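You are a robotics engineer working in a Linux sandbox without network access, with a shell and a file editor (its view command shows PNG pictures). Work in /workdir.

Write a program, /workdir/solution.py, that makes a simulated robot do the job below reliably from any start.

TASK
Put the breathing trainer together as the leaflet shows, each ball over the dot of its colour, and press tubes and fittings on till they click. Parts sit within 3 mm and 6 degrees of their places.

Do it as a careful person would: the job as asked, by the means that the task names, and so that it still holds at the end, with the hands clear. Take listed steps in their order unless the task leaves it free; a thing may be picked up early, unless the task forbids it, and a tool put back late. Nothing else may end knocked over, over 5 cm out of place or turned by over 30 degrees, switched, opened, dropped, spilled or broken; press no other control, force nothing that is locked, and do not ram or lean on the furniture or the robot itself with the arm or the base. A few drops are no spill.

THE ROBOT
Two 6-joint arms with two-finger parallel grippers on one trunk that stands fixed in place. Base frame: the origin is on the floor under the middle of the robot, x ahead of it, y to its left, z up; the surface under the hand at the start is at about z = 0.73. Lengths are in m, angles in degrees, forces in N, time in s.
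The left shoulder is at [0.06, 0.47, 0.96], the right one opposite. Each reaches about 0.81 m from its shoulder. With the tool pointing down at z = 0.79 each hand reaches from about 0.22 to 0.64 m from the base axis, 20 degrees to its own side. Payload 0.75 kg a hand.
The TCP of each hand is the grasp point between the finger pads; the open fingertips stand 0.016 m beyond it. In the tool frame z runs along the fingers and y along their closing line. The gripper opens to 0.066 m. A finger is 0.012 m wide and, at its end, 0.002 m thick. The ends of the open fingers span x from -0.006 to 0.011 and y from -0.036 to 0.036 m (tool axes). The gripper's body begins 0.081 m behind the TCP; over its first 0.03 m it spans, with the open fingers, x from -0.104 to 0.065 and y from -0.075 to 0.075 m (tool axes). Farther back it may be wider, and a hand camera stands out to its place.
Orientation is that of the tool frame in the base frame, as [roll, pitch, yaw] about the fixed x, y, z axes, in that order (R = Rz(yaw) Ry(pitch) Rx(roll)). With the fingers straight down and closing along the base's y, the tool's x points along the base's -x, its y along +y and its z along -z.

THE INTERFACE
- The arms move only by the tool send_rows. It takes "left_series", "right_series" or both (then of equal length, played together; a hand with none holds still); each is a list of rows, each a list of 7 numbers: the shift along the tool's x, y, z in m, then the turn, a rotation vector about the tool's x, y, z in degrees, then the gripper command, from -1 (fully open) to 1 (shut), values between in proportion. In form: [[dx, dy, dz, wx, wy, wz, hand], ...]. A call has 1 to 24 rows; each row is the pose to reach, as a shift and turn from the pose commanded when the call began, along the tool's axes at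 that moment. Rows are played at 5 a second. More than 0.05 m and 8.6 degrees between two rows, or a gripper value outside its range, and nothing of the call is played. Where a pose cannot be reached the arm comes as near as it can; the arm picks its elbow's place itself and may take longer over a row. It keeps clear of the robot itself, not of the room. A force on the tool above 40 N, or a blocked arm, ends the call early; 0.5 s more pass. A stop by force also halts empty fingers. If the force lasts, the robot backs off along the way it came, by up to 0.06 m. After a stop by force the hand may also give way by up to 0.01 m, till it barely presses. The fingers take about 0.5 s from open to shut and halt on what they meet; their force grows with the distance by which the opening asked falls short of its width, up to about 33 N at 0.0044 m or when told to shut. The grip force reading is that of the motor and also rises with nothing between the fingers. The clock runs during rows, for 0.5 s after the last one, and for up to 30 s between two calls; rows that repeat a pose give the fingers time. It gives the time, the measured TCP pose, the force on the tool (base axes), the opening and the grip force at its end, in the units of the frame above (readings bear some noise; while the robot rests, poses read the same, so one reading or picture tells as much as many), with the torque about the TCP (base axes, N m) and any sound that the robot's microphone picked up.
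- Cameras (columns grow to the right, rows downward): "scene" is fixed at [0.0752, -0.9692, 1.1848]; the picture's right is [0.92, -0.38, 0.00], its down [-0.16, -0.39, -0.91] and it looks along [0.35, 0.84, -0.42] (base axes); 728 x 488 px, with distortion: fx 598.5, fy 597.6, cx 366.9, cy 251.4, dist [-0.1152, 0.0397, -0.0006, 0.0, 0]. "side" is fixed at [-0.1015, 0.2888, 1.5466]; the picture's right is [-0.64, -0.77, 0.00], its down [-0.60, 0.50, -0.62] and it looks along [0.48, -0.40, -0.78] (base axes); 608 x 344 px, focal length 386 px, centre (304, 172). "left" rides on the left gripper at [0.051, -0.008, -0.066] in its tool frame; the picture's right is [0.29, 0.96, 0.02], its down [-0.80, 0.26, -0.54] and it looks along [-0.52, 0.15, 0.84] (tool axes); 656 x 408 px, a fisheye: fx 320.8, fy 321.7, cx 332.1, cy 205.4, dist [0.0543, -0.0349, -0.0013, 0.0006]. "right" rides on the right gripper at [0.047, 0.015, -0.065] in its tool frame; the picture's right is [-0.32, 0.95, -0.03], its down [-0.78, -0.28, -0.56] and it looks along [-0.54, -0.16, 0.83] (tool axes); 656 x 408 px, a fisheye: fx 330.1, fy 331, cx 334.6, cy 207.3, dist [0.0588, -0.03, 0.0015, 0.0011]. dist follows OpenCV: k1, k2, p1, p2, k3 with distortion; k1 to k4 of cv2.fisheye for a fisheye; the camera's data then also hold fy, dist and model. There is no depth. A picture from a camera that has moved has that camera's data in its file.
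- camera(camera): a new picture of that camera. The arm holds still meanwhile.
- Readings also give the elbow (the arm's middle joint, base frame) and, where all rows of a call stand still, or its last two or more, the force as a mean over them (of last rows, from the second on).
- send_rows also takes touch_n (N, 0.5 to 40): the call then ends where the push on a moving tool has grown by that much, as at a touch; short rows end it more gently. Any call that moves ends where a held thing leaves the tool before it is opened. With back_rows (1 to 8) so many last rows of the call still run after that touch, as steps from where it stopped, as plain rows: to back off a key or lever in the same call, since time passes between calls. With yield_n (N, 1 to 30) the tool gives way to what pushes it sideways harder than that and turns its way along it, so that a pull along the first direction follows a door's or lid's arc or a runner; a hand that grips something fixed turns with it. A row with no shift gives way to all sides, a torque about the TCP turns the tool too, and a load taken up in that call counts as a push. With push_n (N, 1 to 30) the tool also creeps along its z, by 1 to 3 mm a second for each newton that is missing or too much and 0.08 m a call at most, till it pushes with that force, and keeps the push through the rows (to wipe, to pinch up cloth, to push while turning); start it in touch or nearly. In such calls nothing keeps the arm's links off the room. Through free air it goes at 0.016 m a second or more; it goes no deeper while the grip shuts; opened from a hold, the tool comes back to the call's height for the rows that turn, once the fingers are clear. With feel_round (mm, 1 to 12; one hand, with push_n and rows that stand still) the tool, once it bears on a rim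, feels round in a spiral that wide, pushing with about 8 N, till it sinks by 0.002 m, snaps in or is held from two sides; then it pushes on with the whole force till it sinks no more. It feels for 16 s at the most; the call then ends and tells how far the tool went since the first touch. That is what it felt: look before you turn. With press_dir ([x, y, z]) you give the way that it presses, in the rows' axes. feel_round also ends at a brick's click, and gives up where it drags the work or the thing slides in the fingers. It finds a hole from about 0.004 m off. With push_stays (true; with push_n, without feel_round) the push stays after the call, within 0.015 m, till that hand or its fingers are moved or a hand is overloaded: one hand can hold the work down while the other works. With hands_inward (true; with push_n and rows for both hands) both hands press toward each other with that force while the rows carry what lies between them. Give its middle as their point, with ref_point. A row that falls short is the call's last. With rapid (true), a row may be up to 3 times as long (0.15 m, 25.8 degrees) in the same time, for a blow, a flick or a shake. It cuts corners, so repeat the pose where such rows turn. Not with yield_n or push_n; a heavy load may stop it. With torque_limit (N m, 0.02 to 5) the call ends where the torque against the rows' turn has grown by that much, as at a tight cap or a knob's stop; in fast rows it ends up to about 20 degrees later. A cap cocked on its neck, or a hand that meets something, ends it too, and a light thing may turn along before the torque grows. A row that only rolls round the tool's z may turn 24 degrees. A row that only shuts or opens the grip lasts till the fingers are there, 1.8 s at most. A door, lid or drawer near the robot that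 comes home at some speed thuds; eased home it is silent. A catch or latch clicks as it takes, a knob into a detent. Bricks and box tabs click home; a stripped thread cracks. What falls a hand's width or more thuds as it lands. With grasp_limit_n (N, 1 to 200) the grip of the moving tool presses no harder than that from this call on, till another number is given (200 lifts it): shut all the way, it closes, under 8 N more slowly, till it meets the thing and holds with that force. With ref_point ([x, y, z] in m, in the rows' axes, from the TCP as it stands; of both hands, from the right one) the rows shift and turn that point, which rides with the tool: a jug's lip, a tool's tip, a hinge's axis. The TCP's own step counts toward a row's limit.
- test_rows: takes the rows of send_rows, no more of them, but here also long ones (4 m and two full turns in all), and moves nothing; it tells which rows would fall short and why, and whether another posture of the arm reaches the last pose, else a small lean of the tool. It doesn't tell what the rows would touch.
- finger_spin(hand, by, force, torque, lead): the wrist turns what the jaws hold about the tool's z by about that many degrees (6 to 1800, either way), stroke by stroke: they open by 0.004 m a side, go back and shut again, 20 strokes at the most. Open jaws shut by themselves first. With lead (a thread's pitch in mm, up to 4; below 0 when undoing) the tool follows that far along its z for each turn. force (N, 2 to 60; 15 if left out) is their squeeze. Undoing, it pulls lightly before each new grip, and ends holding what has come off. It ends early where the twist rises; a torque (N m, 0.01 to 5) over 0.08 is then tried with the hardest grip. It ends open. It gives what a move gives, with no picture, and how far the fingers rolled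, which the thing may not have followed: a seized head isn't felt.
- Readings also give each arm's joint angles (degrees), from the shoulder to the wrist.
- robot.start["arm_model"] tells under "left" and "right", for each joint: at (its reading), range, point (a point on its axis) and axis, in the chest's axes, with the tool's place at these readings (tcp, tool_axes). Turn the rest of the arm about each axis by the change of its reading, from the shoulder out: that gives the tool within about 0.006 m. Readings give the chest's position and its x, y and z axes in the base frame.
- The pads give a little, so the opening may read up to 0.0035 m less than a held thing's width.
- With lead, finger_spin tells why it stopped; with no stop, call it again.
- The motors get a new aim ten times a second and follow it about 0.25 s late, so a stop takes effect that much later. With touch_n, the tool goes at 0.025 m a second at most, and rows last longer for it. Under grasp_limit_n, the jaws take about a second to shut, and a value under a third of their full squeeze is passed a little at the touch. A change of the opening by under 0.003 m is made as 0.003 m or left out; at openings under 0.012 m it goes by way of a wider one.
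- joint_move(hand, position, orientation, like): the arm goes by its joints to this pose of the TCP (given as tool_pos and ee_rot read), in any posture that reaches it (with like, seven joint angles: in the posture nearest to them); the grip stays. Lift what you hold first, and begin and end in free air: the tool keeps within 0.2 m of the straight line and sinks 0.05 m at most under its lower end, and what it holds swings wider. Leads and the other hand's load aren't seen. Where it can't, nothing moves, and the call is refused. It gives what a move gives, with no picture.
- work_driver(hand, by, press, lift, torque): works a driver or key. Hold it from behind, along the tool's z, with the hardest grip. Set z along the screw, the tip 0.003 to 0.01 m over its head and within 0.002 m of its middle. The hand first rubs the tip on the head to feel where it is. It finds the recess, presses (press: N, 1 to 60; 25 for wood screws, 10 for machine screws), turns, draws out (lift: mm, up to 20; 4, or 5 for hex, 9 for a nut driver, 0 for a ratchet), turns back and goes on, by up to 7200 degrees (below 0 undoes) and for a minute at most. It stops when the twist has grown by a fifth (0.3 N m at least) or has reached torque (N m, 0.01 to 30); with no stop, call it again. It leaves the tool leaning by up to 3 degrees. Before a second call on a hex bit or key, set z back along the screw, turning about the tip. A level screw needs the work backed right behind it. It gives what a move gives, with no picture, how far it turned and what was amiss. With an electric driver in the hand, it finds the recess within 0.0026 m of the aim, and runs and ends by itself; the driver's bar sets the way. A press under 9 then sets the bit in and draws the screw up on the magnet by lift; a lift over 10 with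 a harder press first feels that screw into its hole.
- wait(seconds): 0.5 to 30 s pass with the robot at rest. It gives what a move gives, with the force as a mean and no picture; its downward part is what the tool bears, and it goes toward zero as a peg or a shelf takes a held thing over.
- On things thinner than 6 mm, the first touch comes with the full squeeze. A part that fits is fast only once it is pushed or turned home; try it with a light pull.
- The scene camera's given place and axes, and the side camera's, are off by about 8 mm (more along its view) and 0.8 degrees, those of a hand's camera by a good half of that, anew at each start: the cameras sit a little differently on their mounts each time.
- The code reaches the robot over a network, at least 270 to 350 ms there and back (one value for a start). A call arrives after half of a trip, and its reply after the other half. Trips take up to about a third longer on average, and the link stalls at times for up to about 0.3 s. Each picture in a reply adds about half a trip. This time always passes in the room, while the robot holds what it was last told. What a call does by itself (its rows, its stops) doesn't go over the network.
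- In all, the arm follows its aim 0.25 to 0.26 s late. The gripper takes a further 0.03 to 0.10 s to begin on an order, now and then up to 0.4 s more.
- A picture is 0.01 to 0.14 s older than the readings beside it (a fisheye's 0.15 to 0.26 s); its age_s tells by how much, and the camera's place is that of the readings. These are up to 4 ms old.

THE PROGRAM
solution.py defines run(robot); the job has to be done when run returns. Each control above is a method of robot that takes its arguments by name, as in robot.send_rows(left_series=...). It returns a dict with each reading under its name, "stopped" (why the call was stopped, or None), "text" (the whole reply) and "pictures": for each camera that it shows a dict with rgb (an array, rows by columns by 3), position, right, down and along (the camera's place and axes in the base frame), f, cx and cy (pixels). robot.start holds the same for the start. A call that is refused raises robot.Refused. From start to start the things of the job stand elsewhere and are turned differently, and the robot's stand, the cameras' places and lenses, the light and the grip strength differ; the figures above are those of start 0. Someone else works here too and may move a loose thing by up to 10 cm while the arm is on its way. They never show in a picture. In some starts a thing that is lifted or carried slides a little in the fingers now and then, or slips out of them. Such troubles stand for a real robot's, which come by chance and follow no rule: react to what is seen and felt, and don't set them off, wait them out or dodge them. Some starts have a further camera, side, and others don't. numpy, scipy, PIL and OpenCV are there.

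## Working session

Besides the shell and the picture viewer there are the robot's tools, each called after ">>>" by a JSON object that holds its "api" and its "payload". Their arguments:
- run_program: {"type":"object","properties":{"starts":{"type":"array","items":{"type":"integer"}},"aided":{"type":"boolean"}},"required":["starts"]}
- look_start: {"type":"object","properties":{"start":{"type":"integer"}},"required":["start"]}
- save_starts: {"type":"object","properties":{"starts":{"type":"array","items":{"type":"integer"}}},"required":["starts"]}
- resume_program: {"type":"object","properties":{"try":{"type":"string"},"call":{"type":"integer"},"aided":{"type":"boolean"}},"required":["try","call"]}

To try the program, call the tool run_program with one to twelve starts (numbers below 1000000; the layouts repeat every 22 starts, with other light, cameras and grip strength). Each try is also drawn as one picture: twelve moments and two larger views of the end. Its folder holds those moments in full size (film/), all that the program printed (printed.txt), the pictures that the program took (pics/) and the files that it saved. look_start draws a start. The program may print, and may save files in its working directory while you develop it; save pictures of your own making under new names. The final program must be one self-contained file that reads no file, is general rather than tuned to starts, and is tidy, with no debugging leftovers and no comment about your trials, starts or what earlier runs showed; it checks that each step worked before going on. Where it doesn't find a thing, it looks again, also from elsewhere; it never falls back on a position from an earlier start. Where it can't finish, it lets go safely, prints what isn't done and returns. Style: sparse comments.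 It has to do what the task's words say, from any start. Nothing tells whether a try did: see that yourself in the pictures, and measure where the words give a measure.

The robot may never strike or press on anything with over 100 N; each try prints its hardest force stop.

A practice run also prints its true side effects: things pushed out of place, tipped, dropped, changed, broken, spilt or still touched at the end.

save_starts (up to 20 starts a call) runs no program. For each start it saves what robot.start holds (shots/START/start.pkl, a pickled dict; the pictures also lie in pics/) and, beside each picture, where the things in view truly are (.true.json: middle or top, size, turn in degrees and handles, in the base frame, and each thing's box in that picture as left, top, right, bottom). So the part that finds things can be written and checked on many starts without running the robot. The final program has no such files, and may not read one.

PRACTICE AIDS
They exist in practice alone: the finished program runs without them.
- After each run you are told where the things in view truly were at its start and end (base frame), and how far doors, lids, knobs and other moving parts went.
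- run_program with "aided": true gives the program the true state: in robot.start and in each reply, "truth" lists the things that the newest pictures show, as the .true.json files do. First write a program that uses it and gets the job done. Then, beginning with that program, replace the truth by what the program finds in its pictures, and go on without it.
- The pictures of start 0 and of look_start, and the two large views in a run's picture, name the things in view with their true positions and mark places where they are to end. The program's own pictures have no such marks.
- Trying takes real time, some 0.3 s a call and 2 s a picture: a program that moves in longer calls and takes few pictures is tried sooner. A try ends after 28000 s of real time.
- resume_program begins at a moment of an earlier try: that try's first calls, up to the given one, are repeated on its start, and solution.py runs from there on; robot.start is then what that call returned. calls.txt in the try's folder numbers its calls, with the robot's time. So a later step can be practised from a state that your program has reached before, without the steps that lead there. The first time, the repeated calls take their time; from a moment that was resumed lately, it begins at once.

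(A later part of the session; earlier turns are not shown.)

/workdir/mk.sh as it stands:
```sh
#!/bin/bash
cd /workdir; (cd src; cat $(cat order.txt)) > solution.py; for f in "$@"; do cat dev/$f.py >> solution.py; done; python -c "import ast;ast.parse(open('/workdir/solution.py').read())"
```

```bash
cd /workdir; cat src/k_carry.py
```

```text
# ---------------------------------------------------------------- picking up and putting down

Plan = namedtuple("Plan", "cost arm thing pose grip gap", defaults=[np.inf] + [None] * 5)
SLACK = 5 * MM
GIVE = 1.5 * MM


def width_of(shape):
    return shape.size(HOLDS[shape].width)


def unseen(arm, shape, grip):
    """Cost of a grip that leaves the part's lower end out of the hand's picture, or shows a tube end on."""
    _, y, z = apply(inv(arm.eye) @ inv(grip), np.zeros(3))
    end_on = np.clip((42 * MM - norm((grip @ arm.eye)[:2, 3])) / (15 * MM), 0, 1) * (shape is TUBE)
    return 1.5 * np.clip((abs(np.arctan2(y, z)) - 24 * DEG) / (10 * DEG), 0, 1) + end_on


class Carrier(Scout):
    def options(self, arm, thing, makeshift=False):
        """The ways in which an arm can pick a thing up."""
        shape, pose = thing
        upright, space, plans = pose[2, 2] > 0.7, self.space(), []
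        G, dislike = grips(shape, upright, makeshift)
        give = GIVE * (1 + 2 * makeshift) + max(self.table - lowest(*thing), 0)
        flipped = pose @ shift(0, 0, shape.size(shape.height)) @ turn(0, np.pi)
        for end in [pose, flipped] if shape is TUBE and not upright else [pose]:
            T = end @ G
            lean = (angle_between(T[..., :3, 2], -EZ) / (50 * DEG)) ** 2 + (T[..., 2, 1] / 0.35) ** 2
            for S in self.shunned:
                lean += 1.5 * np.exp(-np.square((T - S) * [1.2, 1.2, 1.2, 40]).sum((-1, -2)))
            gaps = np.minimum(width_of(shape) + np.array([16, 9] + [30] * makeshift) * MM, WIDEST)
            cost, fair = np.full((*lean.shape, len(gaps)), np.inf), lean < 4 + 3 * makeshift
            for n, gap in enumerate(gaps):
                cost[fair, n] = lean[fair] + 0.5 * n + space.descent(arm, raised(T[fair], give), hand_spheres(gap))[0]
            for k, row in enumerate(cost + dislike[:, None, None]):
                for j in np.argsort(row.min(1))[:1 if len(likenesses(shape)) > 2 else 6]:
                    if np.isfinite(row[j].min()):
                        plans.append(Plan(row[j].min(), arm, thing, end, G[k, j], gaps[row[j].argmin()]))
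        return plans

    def every_option(self, things, makeshift=False):
        plans = (plan for arm in self.arms for thing in things for plan in self.options(arm, thing, makeshift))
        return sorted(plans, key=lambda plan: plan.cost)

    def placing(self, arm, shape, grip, goal, but=None):
        """The cheapest of the like poses in which the part can be set down: cost, the part's pose and the posture."""
        poses = goal @ likenesses(shape)
        T = poses @ grip
        cost, q = self.space(but=but).descent(arm, T, hand_spheres(width_of(shape) + SLACK))
        cost += 0.3 * (angle_between(T[:, :3, 2], -EZ) / (60 * DEG)) ** 2 + 0.03 * np.nan_to_num(np.abs(q[:, 5]))
        k = cost.argmin()
        return cost[k], poses[k], q[k]

    def choose(self, things, goal):
        """The cheapest plan to bring one of these things to the goal."""
        best = Plan()
        for plan in self.every_option(things):
            (shape, pose), cost = plan.thing, plan.cost + unseen(plan.arm, plan.thing[0], plan.grip)
            if cost < best.cost:
                cost += self.placing(plan.arm, shape, plan.grip, goal, pose)[0]
                best = plan._replace(cost=cost) if cost < best.cost else best
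        return best

    def vantage(self, arm, hand, point):
        """The pose above a grip from which the camera has a point best in view."""
        moves = nudges(np.zeros(3), (60 * MM, 15 * MM), (60 * MM, 15 * MM), (15 * MM, 15 * MM), None, None, None)
        T = moves @ raised(hand, LIFTS[-1])
        cost = (angle_between(apply(inv(T @ arm.eye), point[None])[:, 0], SIGHT) / (14 * DEG)) ** 2
        cost += np.square(moves[:, :3, 3] / (45 * MM)).sum(1)
        cost += np.minimum(self.space().descent(arm, T, hand_spheres(WIDEST), np.array([-12, 0]) * MM)[0], 1000)
        return T[cost.argmin()] if cost.min() < 1000 else raised(hand, LIFTS[-1])

    def pick(self, plan):
        _, arm, thing, pose, grip, gap = plan
        shape = thing[0]
        self.park(self.other(arm))
        self.shunned.append(pose @ grip)
        q = self.space().descent(arm, raised(pose @ grip, GIVE), hand_spheres(gap))[1]
        self.travel(arm, arm.solve(self.vantage(arm, pose @ grip, shape.middle(pose)), q))
        arm.open(WIDEST)
        pose = self.sight_part(self.picture(arm), shape, pose)
        arm.open(gap)
        self.travel(arm, arm.solve(raised(pose @ grip, 32 * MM)))
        pose = self.sight_part(self.picture(arm), shape, pose)
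        arm.lower(raised(pose @ grip, 16 * MM), 1.5 * MM)
        for _ in range(2):
            arm.glide(pose @ grip, free=False, touch_n=9)
            miss = (arm.pose() - pose @ grip)[:3, 3]
            if not 2.2 * MM < norm(miss) < 5 * MM:
                break
        mark_('down', T=pose @ grip, arm=arm)
        if norm(miss) > max(5, HOLDS[shape].depth) * MM:
            raise Trouble("something is in the way of the fingers")
        held = centred(shape, inv(arm.pose()) @ pose, grip)
        arm.open(0)
        mark_('shut', arm=arm)
        if not (0.3 if shape is MOUTHPIECE else 0.55) * width_of(shape) < arm.gap < width_of(shape) + 3 * MM:
            arm.open(gap)
            raise Trouble("the grip missed")
        arm.held, arm.looks, self.handled, self.picked_in = (shape, held), [], True, arm.q
        self.loose = [t for t in self.loose if t is not thing]
        self.taken.append(thing)
        self.shunned.pop()
        arm.rise(40 * MM)
        self.sight_held(arm, self.picture(arm))

    def vetted(self, arm, T):
        """A pose near the hand's own, provided that there is room for the turn to it."""
        turned = norm(to_twist(inv(arm.pose()) @ T)[3:])
        if turned > 25 * DEG or turned > 6 * DEG and self.space().clearance(T, hand_spheres(arm.gap)) < 0:
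            raise Trouble("the part has turned in the fingers")
        return T

    def leave(self, arm):
        """Opens clear of the held part, wider where there is room, and rises."""
        gaps = np.minimum(width_of(arm.held[0]) + SLACK + np.array([8, 4, 0]) * MM, WIDEST)
        way = shift(np.outer(LIFTS, EZ)) @ arm.pose()
        room = np.array([self.space().clearance(way, hand_spheres(gap), 4 * MM).min() for gap in gaps])
        arm.held = None
        arm.open(gaps[np.argmax(room > room[-1] - 0.5 * MM)])
        arm.rise(LIFTS[-1])

    def set_down(self, arm, pose, q):
        shape = arm.held[0]
        self.travel(arm, arm.solve(raised(pose @ inv(arm.held[1]), 35 * MM), q))
        self.sight_held(arm, self.picture(arm))
        arm.glide(self.vetted(arm, raised(pose @ inv(arm.held[1]), 12 * MM)), speed=0.04)
        arm.glide(raised(pose @ inv(arm.held[1]), -2 * MM), free=False, touch_n=9)
        self.leave(arm)
        return shape, pose

    def off_table(self, P):
        """How far points lie outside the part of the table that is known to be there."""
        things = self.fixtures[:-1] + self.loose + self.taken + self.trainer()
        hull = ConvexHull(np.concatenate([apply(T, shape.size(shape.corners))[:, :2] for shape, T in things])).equations
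        return (P[..., :2] @ hull[:, :2].T + hull[:, 2]).max(-1)

    def free_spots(self, shape, rest):
        """Level spots on the boards and the table with room for a part that lies like this."""
        P = np.stack(np.meshgrid(np.arange(0.27, 0.56, 0.02), np.arange(-0.46, 0.34, 0.02), [0, BASE.size(6)]), -1).reshape(-1, 3)
        rim = apply(rest, shape.size(shape.corners)) * [1, 1, 0]
        rim = rim[ConvexHull(rim[:, :2]).vertices[::2]]
        rim = np.r_[rim, (rim + np.roll(rim, 1, 0)) / 2]
        sole = np.concatenate([u * (rim + 11 * MM * unit(rim)) for u in (0.25, 0.5, 0.75, 1)])
        P = P[self.off_table(P[:, None] + rim).max(1) < 0] + self.table * EZ
        room = self.space().clearance(shift(P[:, None] + sole + 8 * MM * EZ), np.zeros((1, 4)), 12 * MM)
        return P[(np.abs(room - 8 * MM) < 1.5 * MM).all(1)]

    def put_aside(self, arm, goal):
        """Sets the held part down so that a new grip can best bring it to the goal, or else back where it was taken."""
        shape, grip = arm.held[0], inv(arm.held[1])
        choices = []
        for rest, cost in [(np.eye(4), 0.3), *[(rest, 3 * (shape is SEAT)) for rest in lying(shape, 0)[:1]]]:
            for yaw in [0] if rest[2, 2] > 0.7 and len(likenesses(shape)) > 2 else range(0, 360, 30):
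                T = turn(2, yaw * DEG) @ rest
                spots = sorted(self.free_spots(shape, T), key=lambda p: abs(norm((p - arm.shoulder[:3, 3])[:2]) - 0.42))
                for spot in spots[:9:4] + spots[20:150:40]:
                    more, pose, q = self.placing(arm, shape, grip, shift(spot) @ T)
                    choices.append((cost + more, pose, q))
        back = arm.pose(self.picked_in) @ arm.held[1]
        best = np.inf, raised(back, max(lowest(*self.taken[-1]) - lowest(shape, back), 0)), self.picked_in
        for cost, pose, q in sorted(choices, key=lambda c: c[0])[:24]:
            if cost < best[0]:
                cost += min(self.choose([(shape, pose)], goal).cost, 20)
                best = (cost, pose, q) if cost < best[0] else best
        mark_('aside', cost=best[0])
        self.park(self.other(arm))
        self.loose.append(self.set_down(arm, *best[1:]))

    def fetch(self, shape, goal):
        """Gets a part into a hand that can bring it to the goal, by way of a new grip if need be; gives that arm."""
        for limit in (3.5, 5, np.inf):
            things = [t for t in self.loose if t[0] is shape]
            if not things:
                raise Trouble("the part is not in sight")
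            plan = self.choose(things, goal)
            mark_('choose', cost=plan.cost)
            if plan.cost < limit:
                self.pick(plan)
                return plan.arm
            plans = self.every_option(things) or self.every_option(things, makeshift=True)
            if not plans:
                break
            self.pick(plans[0])
            self.put_aside(plans[0].arm, goal)
        raise Trouble("no hand can get at the part")

    def awkward(self, T):
        """How hard it would be to build the trainer with its base at these poses."""
        left, right = (arm.shoulder[:2, 3] for arm in self.arms)
        collars = apply(T, BASE.size(np.c_[COLLARS, [0] * 3]))[..., :2]
        fittings = apply(T, BASE.size([(*SPIGOT_AT, 0), (0, POST_AT[1], 0)]))[..., :2]
        far = np.maximum(norm(collars - left, axis=-1).max(-1), norm(fittings - right, axis=-1).max(-1))
        near = np.minimum(collars[..., 0].min(-1), fittings[..., 0].min(-1))
        return ((np.maximum(far - 0.57, 0) / 0.06) ** 2 + (np.maximum(0.29 - near, 0) / 0.04) ** 2
                + (np.maximum(np.abs(wrap(yaw_of(T) - 40 * DEG)) - 20 * DEG, 0) / (30 * DEG)) ** 2)

    def base_spots(self):
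        """Free places for the base and their costs, the best first."""
        x, y, yaw = (a.ravel() for a in np.meshgrid(np.arange(0.28, 0.52, 0.01), np.arange(-0.26, 0.1, 0.01), np.arange(-70, 151, 10) * DEG))
        T = shift(np.c_[x, y, np.full(len(x), self.table)]) @ turn(2, yaw)
        spheres, space = part_spheres(Shape(BASE.pieces[:1]), np.eye(4)), Space(0, self.fixtures + self.loose)
        cost = self.awkward(T)
        for k in np.array_split(np.arange(len(T)), 24):
            cost[k] += soft(-self.off_table(apply(T[k], BASE.size(BASE.pieces[0].low[::4]))).max(1), -10 * MM, 0)
            ok = k[np.isfinite(cost[k])]
            cost[ok] += soft(space.clearance(T[ok], spheres), 6 * MM, 25 * MM)
        order = np.argsort(cost)[:np.isfinite(cost).sum()]
        keep = np.unique(np.r_[np.arange(40), np.geomspace(40, 3000, 80)].astype(int))
        return T[order[keep[keep < len(order)]]], cost[order[keep[keep < len(order)]]]

    def shift_base(self):
        """Carries the base by its post to where both hands can work on it, unless it is well enough where it is."""
        spots, costs = self.base_spots()
        best = self.awkward(self.base) - 0.7, None, None, None
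        space = Space(self.table, self.fixtures + self.loose)
        for plan in self.every_option([(BASE, self.base)] if len(spots) else []):
            cost, Q = space.descent(plan.arm, np.r_[[self.base], spots] @ plan.grip, hand_spheres(plan.gap))
            halfway = plan.arm.pose((Q[0] + Q[1:]) / 2) @ inv(plan.grip)
            total = plan.cost + costs + cost[1:] + soft(-angle_between(halfway[:, :3, 2], EZ), -35 * DEG, -4 * DEG)
            if total.min() < best[0]:
                best = total.min(), plan, spots[total.argmin()], Q[1 + total.argmin()]
        _, plan, spot, q = best
        mark_('shift', now=self.awkward(self.base), then=best[0], T0=self.base, T=spot)
        if plan:
            self.pick(plan)
            try:
                self.set_down(plan.arm, spot, q)
            finally:
                self.base = self.on_table(plan.arm.pose() @ inv(plan.grip))
                self.put_down_here(plan.arm)
            self.find_base(plan.arm)
        self.settled = self.awkward(self.base)

    def put_down_here(self, arm):
        if arm.held:
            shape, held = arm.held
            arm.glide(raised(arm.pose(), self.table - lowest(shape, arm.pose() @ held)), free=False, touch_n=9)
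            self.leave(arm)


def centred(shape, held, grip):
    """The part's pose in the hand once the closing fingers have centred and squared it."""
    depth = HOLDS[shape].depth * MM
    at = apply(held @ grip, -depth * EZ)
    T = turn(1, to_twist(held @ grip)[4]) @ shift(0, 0, depth) @ inv(grip)
    return from_twist(np.r_[at * [1, 0, 1], np.cross(T[:3, 2], unit(T[:3, 2] * [1, 0, 1]))]) @ T
```

```bash
cd /workdir; ./mk.sh log; python dev/lint.py | tail -3; cd dev; (time OMP_NUM_THREADS=1 python t12.py 022_ 025_) 2>&1 | tail -30
```

```text
unused globals {'DOT', 'LABEL', '_', '_time'}
unused attrs {'__getattr__', 'truth'}
unknown attrs {'shape', 'name', 'CORNERS', '_replace', 'grip', 'thing', 'entry', 'STEPS', 'cost', 'home'}
239 n13 | 66 64 64 | 78 54 52 | 81 | 77 | 77 | 65 True 2.6/0.4 | 57 | 84 | 77 t19
242 n13 | 76T8/0 71 64 | 64 57 51 | 68 | 82 | 68 | 68 True 2.8/0.4 | 57 | 76 | 79 t19
245 n13 | 67 58 52 | 73 61 49 | 76 | 81 | 63 | 84 True 2.5/0.4 | 56 | 77 | 73 t19
248 n13 | 67 64 60 | 71 68 54 | 70 | 77 | 73 | 77 True 2.7/0.3 | 47 | 72 | 69 t20
249 n13 | 61 57 56 | 64 54 53 | 74 | 75 | 78 | 75 True 2.7/0.4 | 57 | 80 | 81 t21
251 n13 | 69T16/17 64 56 | 62 62 59 | 74 | 80 | 81 | 68 True 2.8/0.4 | 60 | 68 | 73 t18
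252 n13 | 62 59 55 | 64 59 58 | 69 | 73 | 82 | 68 True 2.9/0.4 | 60 | 69 | 74 t18
253 n13 | 69 59T10/0 58 | 74 54 52 | 74 | 79 | 72 | 75 True 2.8/0.5 | 62 | 73 | 83 t20
254 n13 | 65 61 57 | 67 49 48 | 71 | 72 | 61 | 65 True 2.7/0.4 | 57 | 70 | 79 t18
255 n13 | 68 63 62 | 61 60 47 | 75 | 80 | 85 | 80 True 2.6/0.2 | 46T11/15 | 69 | 76 t22
253 n13 | 69 62T10/0 59 | 71 53 53 | 75 | 81 | 73 | 76 True 2.8/0.5 | 61 | 76 | 82 t19
256 n13 | 70 61 59 | 60 58 55 | 78 | 80 | 75 | 67 True 2.8/0.4 | 55 | 70 | 78 t16
258 n13 | 70 68T20/22 57 | 68 57 53 | 70 | 79 | 48 | 68 True 2.6/0.3 | 58 | 80 | 78 t20
259 n13 | 74 68 61 | 79 68 56 | 75 | 75 | 81 | 72 True 2.7/0.3 | 54 | 66 | 62 t18
260 n13 | 63 61 60 | 56 48 45 | 75 | 69 | 69 | 79 True 2.7/0.4 | 60 | 74 | 69 t17
262 n13 | 67 56 55T5/0 | 66 58 53 | 70 | 75 | 64 | 62 True 2.8/0.4 | 57 | 67 | 69 t18
263 n13 | 70 64 59 | 61 59 54 | 78 | 79 | 78 | 62 True 2.5/0.3 | 55 | 79 | 73 t16
265 n13 | 62 58 57 | 66 60 59 | 72 | 78 | 68 | 72 True 2.5/0.3 | 55 | 79 | 76 t18
266 n13 | 70 68T14/15 55 | 65 59 56 | 70 | 77 | 58 | 67 True 2.8/0.4 | 52 | 75 | 76 t18
268 n13 | 68 57 56 | 60 58 55 | 69 | 69 | 77 | 81 True 2.5/0.2 | 53 | 68 | 76 t23

real	3m33.421s
user	6m20.543s
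sys	0m1.484s
```

```bash
cd /workdir; cat src/j_scout.py src/i_bench.py
```

```text
# ---------------------------------------------------------------- finding and measuring

SURVEY = {"left": [(0.28, 0.30), (0.40, 0.32), (0.56, 0.30), (0.60, 0.14), (0.42, 0.15), (0.28, 0.14), (0.27, -0.02),
                   (0.40, -0.02), (0.54, -0.03)],
          "right": [(0.26, -0.45), (0.38, -0.47), (0.51, -0.44), (0.52, -0.28), (0.39, -0.31), (0.25, -0.31), (0.27, -0.16),
                    (0.39, -0.15), (0.51, -0.12)]}
AREAS = {"left": ((0.19, 0.75), (-0.3, 0.5)), "right": ((0.19, 0.68), (-0.62, 0.1))}
TABLE = (0.19, 0.8), (-0.62, 0.56)
STOCK = {"left": [SEAT] * 3 + [TUBE] * 3 + list(BALLS.values()), "right": [HEAD, FILTER, NECK, MOUTHPIECE]}
STANDING = [3 * MM, 3 * MM, 1.5 * MM, 0.3 * DEG, 0.3 * DEG, 2 * DEG]
GRIPPED = [1.5 * MM, 0.4 * MM, 1.5 * MM, 0.8 * DEG, 3 * DEG, 0.8 * DEG]


def facing(view, thing, others):
    """The view without the solid things that stand in front of this one."""
    def distance(shape, T):
        return np.inf if shape is BASE else norm(shape.middle(T) - view.T[:3, 3])
    return view.without([other for other in solid(others) if distance(*other) < distance(*thing)])


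def grip_doubt(hand, shape, held):
    """How a part may have moved in the fingers, its roll about its own axis included."""
    roll = doubt(hand @ held, [0] * 5 + [4 * DEG * (shape is MOUTHPIECE)])
    return doubt(hand @ shift(0, 0, -HOLDS[shape].depth * MM), GRIPPED) + roll


def levelled(shape, T):
    """The pose set upright if it nearly is."""
    if angle_between(T[:3, 2], EZ) > (2 if shape is HEAD else 7) * DEG:
        return T
    return along(shape.middle(T), EZ, T[:3, 0]) @ shift(-shape.middle(np.eye(4)))


class Scout(Bench):
    def overview(self, arm, scatter):
        spots = SURVEY[arm.side] + self.dice.normal(size=2) * scatter
        return list(self.look(arm, [(np.r_[at, self.table], 0.34, (0.1, 0, -1)) for at in spots]))

    def survey(self, scatter):
        """Calibrates both arms on the base and finds everything; gives the colours of the dots."""
        views = []
        for arm in self.arms:
            views += [self.picture(arm)] + self.overview(arm, scatter)
            find_eye(arm, [v for v in views if v.arm is arm])
        for view in views:
            view.place()
        sightings = base_sightings(views, self.table)
        if not sightings:
            raise Trouble("the base is not in sight")
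        for arm in reversed(self.arms):
            point = raised(sightings[-1].T, 30 * MM)[:3, 3]
            close = list(self.look_round(arm, point, 0.25, ((0, 0), (0.7, 0), (0.4, 0.6), (0.4, -0.6))))
            views += close
            sightings += base_sightings(close, self.table)
        dots = [colour_order([s.view], apply(s.T, BASE.size(np.c_[DOTS, [PLATE] * 3]))) for s in sightings]
        self.table, self.base = calibrate(self.arms, sightings)
        for view in views:
            view.place()
        self.fixtures = find_fixtures([v.without(self.trainer()) for v in views], self.table)
        for arm in reversed(self.arms):
            missing = self.take_stock([v for v in views if v.arm is arm], STOCK[arm.side], AREAS[arm.side])
            for _ in range(2):
                missing = missing and self.take_stock(self.overview(arm, 0.03), missing, AREAS[arm.side])
        return max(dots, key=dots.count)

    def unfitted(self, shape):
        return sum(stock.count(shape) for stock in STOCK.values()) - sum(s is shape for s, _ in self.fitted)

    def take_stock(self, views, shapes, area, fallen=False):
        """Finds the loose parts of these shapes anew; gives the shapes of which some do not show."""
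        wanted = [shape for shape in dict.fromkeys(shapes) for _ in range(self.unfitted(shape))]
        screens = [STAND, *[t for t in self.fixtures if t[0] is LEAFLET], *solid(self.trainer())]
        taken = self.trainer() + [t for t in self.fixtures if t[0] is OTHER_KIT]
        self.loose = find_parts([v.without(screens) for v in views], wanted, self.table, area, taken, self.loose, fallen)
        mark_('stock', loose=self.loose)
        return [shape for shape in shapes if sum(s is shape for s, _ in self.loose) < self.unfitted(shape)]

    def assembly(self):
        return Assembly([(BASE, np.eye(4)), *self.fitted], [SEAT, *BALLS.values()])

    def sight_trainer(self, view, T):
        """The trainer's fit near T, or None."""
        shape = self.assembly()
        moves = nudges(BASE.middle(T), (12 * MM, 3 * MM), (12 * MM, 3 * MM), None, None, None, (6 * DEG, 2 * DEG))
        fit = max((Fit([view], shape, S, STANDING, (7, 4, 3, 2, 2), prior=self.on_table(S))
                   for S in (T, moves[rate([view], shape, T, moves, 4.0).argmax()] @ T)), key=lambda f: f.score)
        mark_('base', shape=BASE, T0=T, T=fit.T, score=fit.score, seen=fit.seen, arm=view.arm, fitted=self.fitted)
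        return fit if fit.score > 0.38 and fit.support > 30 else None

    def find_base(self, arm):
        levels = [PLATE] + [134] * (not self.unfitted(HEAD))
        for view in self.look_round(arm, raised(self.base, 50 * MM)[:3, 3], 0.3, ((0.2, 0), (0.6, 0.5), (0.6, -0.5))):
            area = np.add.outer(self.base[:2, 3], [-0.14, 0.14])
            starts = [T for z in levels for T in scan([view], self.assembly(), shift(0, 0, self.table), area,
                                                      np.arange(0, 360, 5) * DEG, 3, self.table + BASE.size(z), 3 * MM)]
            fits = [fit for fit in (self.sight_trainer(view, T) for T in [self.base, *starts]) if fit and fit.support > 60]
            if any(fit.score > 0.47 for fit in fits):
                self.base = max(fits, key=lambda f: f.score).T
                return
        raise Trouble("the base is not in sight")

    def sight_part(self, view, shape, T):
        """The pose of a resting part near T."""
        if view.shows(apply(T, shape.size(shape.corners))).mean() < 0.35:
            return T
        long_ = shape in (BASE, HEAD) or abs(T[2, 2]) < 0.7
        moves = nudges(shape.middle(T), (10 * MM, 2 * MM), (10 * MM, 2 * MM), None, None, None, long_ and (6 * DEG, 3 * DEG))
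        fits = [refine([view], shape, S, [5 * MM, 5 * MM, 1.5 * MM, 2 * DEG, 2 * DEG, 10 * DEG])
                for S in (T, moves[rate([view], shape, T, moves, 3.0).argmax()] @ T)]
        fit = fits[int(fits[1].score > fits[0].score + 0.03)]
        mark_('sight', shape=shape, T0=T, T=fit.T, score=fit.score, seen=fit.seen, arm=view.arm)
        if fit.score < (0.2 if shape is SEAT else 0.27):
            raise Trouble("the part is no longer there")
        return levelled(shape, fit.T)

    def sight_held(self, arm, view):
        """Updates how the part lies in the fingers; earlier pictures of this grip count unless it has slid."""
        shape, held = arm.held
        view, pivot = view.riding(), -HOLDS[shape].depth * MM * EZ
        model = Shape(NECK.pieces) if shape is NECK else shape
        if shape is MOUTHPIECE and arm.gap < 15 * MM:
            held = held @ turn(2, np.arctan2(-held[1, 0], held[1, 1]))  # only its flat sides are so close together

        def settled(views, T):
            doubts = [2 * grip_doubt(shift(-pivot), shape, T)]
            bundle = Bundle([(v, model, T, [1]) for v in views], pivot, doubts, (9, 6, 4, 3, 2, 2))
            return bundle.score, bundle.move([1]) @ T

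        def best(views, starts):
            return max((settled(views, T) for T in starts),
                       key=lambda fit: fit[0] - norm((fit[1] - held) * [0.05, 0.05, 0.05, 3]))

        def slid(poses):
            starts = [S @ T for T in poses for blur, moves in slides.items()
                      for S in moves[np.argsort(-rate([view], model, T, moves, blur))[:9:4]]]
            return best([view], best([view], [*poses, *starts])[1] @ lengthwise)

        slides = {2 * k: nudges(pivot, (6 * k * MM, k * MM), None, (6 * k * MM, k * MM), None, (12 * k * DEG, 1.5 * k * DEG), None)
                  for k in (0.75, 2)}
        lengthwise = shift(np.outer([0, -1, 1, -2, 2], 3.6 * MM * EZ))
        kept = settled([view], held)[0]
        score, rival = slid(held @ lengthwise if kept < 0.33 else [held])
        if score < 0.33:
            twists = nudges(pivot, None, None, None, (5 * DEG, 5 * DEG), None, (5 * DEG, 5 * DEG))
            swings = nudges(pivot, None, None, None, None, shape in (TUBE, NECK, MOUTHPIECE) and (66 * DEG, 4 * DEG), None)
            score, rival = slid([rival, *twists @ held, best([view], swings @ held)[1]])
        arm.looks = [view] if score > 1.2 * kept + 0.06 else [*arm.looks[-2:], view]
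        if len(arm.looks) > 1 or score > kept + 0.04:
            rival = best(arm.looks, [*held @ lengthwise, rival])[1]
        else:
            rival = held
        score, T = settled([view], rival)
        mark_('held', shape=shape, T0=held, T=T, score=score, seen=round(kept, 2), arm=arm)
        if score > 0.22:
            arm.held = shape, shift(shape.middle(T) - shape.middle(held)) @ held if isinstance(shape, Ball) else T

    def post_observer(self, arm, joint, views):
        """Brings the free hand's camera to where it adds most to these views of a joint."""
        other, aim = self.other(arm), 0.6 * joint + 0.4 * raised(self.base, 20 * MM)[:3, 3]
        space = self.space(other)
        space.things.append((OTHER_HAND, shift(joint - (arm.pose() @ arm.held[1])[:3, 3] - 15 * MM * EZ) @ arm.pose()))

        def across(eyes):
            rays = unit(eyes - joint)
            return np.eye(3) - rays[..., None] * rays[..., None, :]

        def dislike(eyes):
            spread = inv(sum(across(v.T[:3, 3]) for v in views) + across(eyes) + 0.15 * np.eye(3))
            labels = np.mean([space.hidden(eyes, p) for p in apply(self.base, BASE.size(np.c_[DOTS, [PLATE] * 3]))], 0)
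            stale = sum(angle_between(eyes - joint, v.T[:3, 3] - joint) < 30 * DEG for v in views)
            return spread[:, 0, 0] + spread[:, 1, 1] + 2.5 * space.hidden(eyes, joint) + labels + stale + 15 * norm(eyes - aim, axis=1)

        q = space.viewpoint(other, aim, (0.21, 0.25, 0.3), dislike)
        if q is not None:
            self.travel(other, q)
            other.open(WIDEST)

    def observe(self, arm, joint, thing, views, count):
        """Views from the free hand, each placed by the base, until there are so many in all."""
        other, tried, good = self.other(arm), list(views), []
        hand = [apply(arm.pose(), P) for P in (*finger_hulls(arm.gap), PALM[:10, :3] * [1.8, 1.3, 0.9])]
        while len(views + good) < count and len(tried) < count + 1:
            if len(tried) > len(views) or self.parked(other):
                self.post_observer(arm, joint, tried)
            view = self.picture(other).cover(*hand)
            fit = self.sight_trainer(view.without(solid([thing])), self.base)
            tried.append(view)
            if fit:
                view.T = self.base @ inv(fit.T) @ view.T
                good.append(view)
        return good

    def align(self, arm, joint, count):
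        """Measures the held part against the trainer, from so many directions; the joint is given on the base."""
        own = self.picture(arm)
        self.sight_held(arm, own)
        shape, pose = thing = arm.held[0], arm.pose() @ arm.held[1]
        fit = self.sight_trainer(own.without(solid([thing])), self.base)
        self.base = fit.T if fit else self.base
        useful = fit and own.shows(apply(pose, shape.size(shape.pieces[0].low))).mean() > 0.15
        others = self.observe(arm, apply(self.base, joint), thing, [own] if useful else [], count)
        if not fit and not others:
            raise Trouble("the base is no longer there")
        pivot, terms = pose[:3, 3], []
        grip, hand, *cameras = np.eye(2 + len(others))
        for view, camera in zip([own, *others], [-hand, *cameras]):
            terms.append((facing(view, thing, self.trainer()), *thing, camera + grip + hand))
            if fit or view is not own:
                terms.append((view.without(solid([thing])), self.assembly(), self.base, camera))
        start = np.zeros(6 * len(grip))
        if not fit:
            moves = nudges(pivot, (10 * MM, MM), (10 * MM, MM), (2 * MM, 2 * MM), None, None, None)
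            start[6:9] = moves[rate([facing(v, thing, self.trainer()) for v in others], shape, pose, moves, 2.5).argmax(), :3, 3]
        doubts = [grip_doubt(shift(-pivot) @ arm.pose(), *arm.held), *[doubt(np.eye(4), STANDING)] * (len(grip) - 1)]
        bundle = Bundle(terms, pivot, doubts, (6, 4, 3, 2, 2), start)
        mark_('joint', shape=shape, T0=pose, T=bundle.move(grip + hand) @ pose, arm=arm, base=self.base, fitted=self.fitted, x=bundle.x, after=bundle.move(-hand) @ self.base, tally=[t for t, term in zip(bundle.tally, terms) if term[2] is pose], cams=[(v.arm.side, v.index, inv(bundle.move(c)) @ v.T) for v, c in zip([own, *others], [-hand, *cameras])])
        arm.held = shape, inv(arm.pose()) @ bundle.move(grip) @ pose
        self.base = bundle.move(-hand) @ self.base

    def shows_home(self, view, shape, home):
        """Whether a view shows the part in its place."""
        base = self.sight_trainer(view.without(solid([(shape, self.base @ home)])), self.base)
        if not base:
            return False
        T = base.T @ home
        view = facing(view, (shape, T), self.trainer(base.T))
        if isinstance(shape, Ball):
            mark_('home', shape=shape, T0=T, T=T, score=0, seen=colour_at([view], inside(shape, T)), arm=view.arm)
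            return BALLS.get(colour_name(colour_at([view], inside(shape, T)), 0.55)) is shape
        fit = Fit([view], shape, raised(T, 2 * MM), [MM, MM, 2 * MM, DEG, DEG, DEG], (5, 3, 2, 2))
        score = tube_score([view], fit.T) if shape is TUBE else fit.score
        mark_('home', shape=shape, T0=T, T=fit.T, score=score, seen=fit.seen, arm=view.arm)
        return score > 0.3 and norm((fit.T - T)[:3, 3] * [1, 1, 0.5]) < 3.5 * MM

    def at_home(self, arm, shape, home):
        """Whether the part is in its place, as seen from where the hands are or else from round about."""
        point = shape.middle(self.base @ home)
        views = itertools.chain((self.picture(a) for a in self.arms if not self.parked(a)),
                                self.look_round(arm, point, 0.2, ((0.7, 0), (0.5, 0.6), (0.5, -0.6))))
        return any(self.shows_home(view, shape, home) for view in views)


# ---------------------------------------------------------------- moving and looking

class Bench:
    """The two arms and what is known to stand on the table; things are pairs of a shape and a pose."""

    def __init__(self, robot):
        self.robot = robot
        self.arms = [Arm(robot, side) for side in ("left", "right")]
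        self.table, self.base = 0.73, None
        self.fixtures, self.loose, self.taken, self.fitted = list(UNSEEN), [], [], []
        self.shunned, self.handled, self.picked_in, self.settled = [], False, None, 0
        self.dice = np.random.default_rng(0)

    def trainer(self, base=None):
        base = self.base if base is None else base
        if base is None or any(arm.held and arm.held[0] is BASE for arm in self.arms):
            return []
        return [(BASE, base), *[(shape, base @ home) for shape, home in self.fitted]]

    def on_table(self, T):
        return shift(*T[:2, 3], self.table) @ turn(2, yaw_of(T))

    def clicks(self):
        return sum(arm.clicks for arm in self.arms)

    def other(self, arm):
        return self.arms[arm is self.arms[0]]

    def space(self, arm=None, but=None):
        """What this arm has to keep off; with no arm given, what is on the table."""
        things = self.fixtures + self.loose + self.trainer()
        if arm:
            other = self.other(arm)
            things += [(OTHER_HAND, other.pose()), (FOREARM, other.root @ chain(other.q)[0])]
            things += [(other.held[0], other.pose() @ other.held[1])] if other.held else []
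        return Space(self.table, [t for t in things if t[1] is not but])

    def swing(self, arm, q):
        """A loaded hand goes by rows, as these keep to the planned way."""
        if not arm.held or arm.sweep(q):
            try:
                arm.swing(q)
            except self.robot.Refused:
                arm.sweep(q)
        if arm.stopped:
            raise Trouble("a move was stopped")

    def travel(self, arm, goal):
        if not np.isfinite(goal).all():
            raise Trouble("out of reach")
        route = self.space(arm).route(arm, goal)
        if not route:
            raise Trouble("no free way for the hand")
        for q in route:
            self.swing(arm, q)

    @staticmethod
    def parked(arm):
        return np.abs(arm.q - arm.rest).max() < 4 * DEG

    def park(self, arm):
        if not self.parked(arm):
            self.travel(arm, arm.rest)

    def picture(self, arm):
        arm.note(self.robot.wait(seconds=0.5))
        arm.check_grip()
        return View(self.robot.camera(camera=arm.side)["pictures"][arm.side], arm)

    def look(self, arm, sights):
        """Pictures of (point, distance, direction) sights, one by one, as far as the arm can get them."""
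        self.park(self.other(arm))
        for point, distance, way in sights:
            q = self.space(arm).viewpoint(arm, point, distance, lambda eyes: 3 * angle_between(point - eyes, np.array(way)))
            if q is not None:
                self.travel(arm, q)
                arm.open(WIDEST)
                yield self.picture(arm)

    def look_round(self, arm, point, distance, leans):
        """Pictures of a point, leaning by so much along and across the arm's reach."""
        return self.look(arm, [(point, distance, arm.outward(point, *lean) - EZ) for lean in leans])
```

```bash
cd /workdir; cp -r src src_old9; ./mk.sh log; df -h /workdir | tail -1; du -sh runs
```

```text
/dev/vda        252G  7.9G   74G  10% /
6.2G	runs
```

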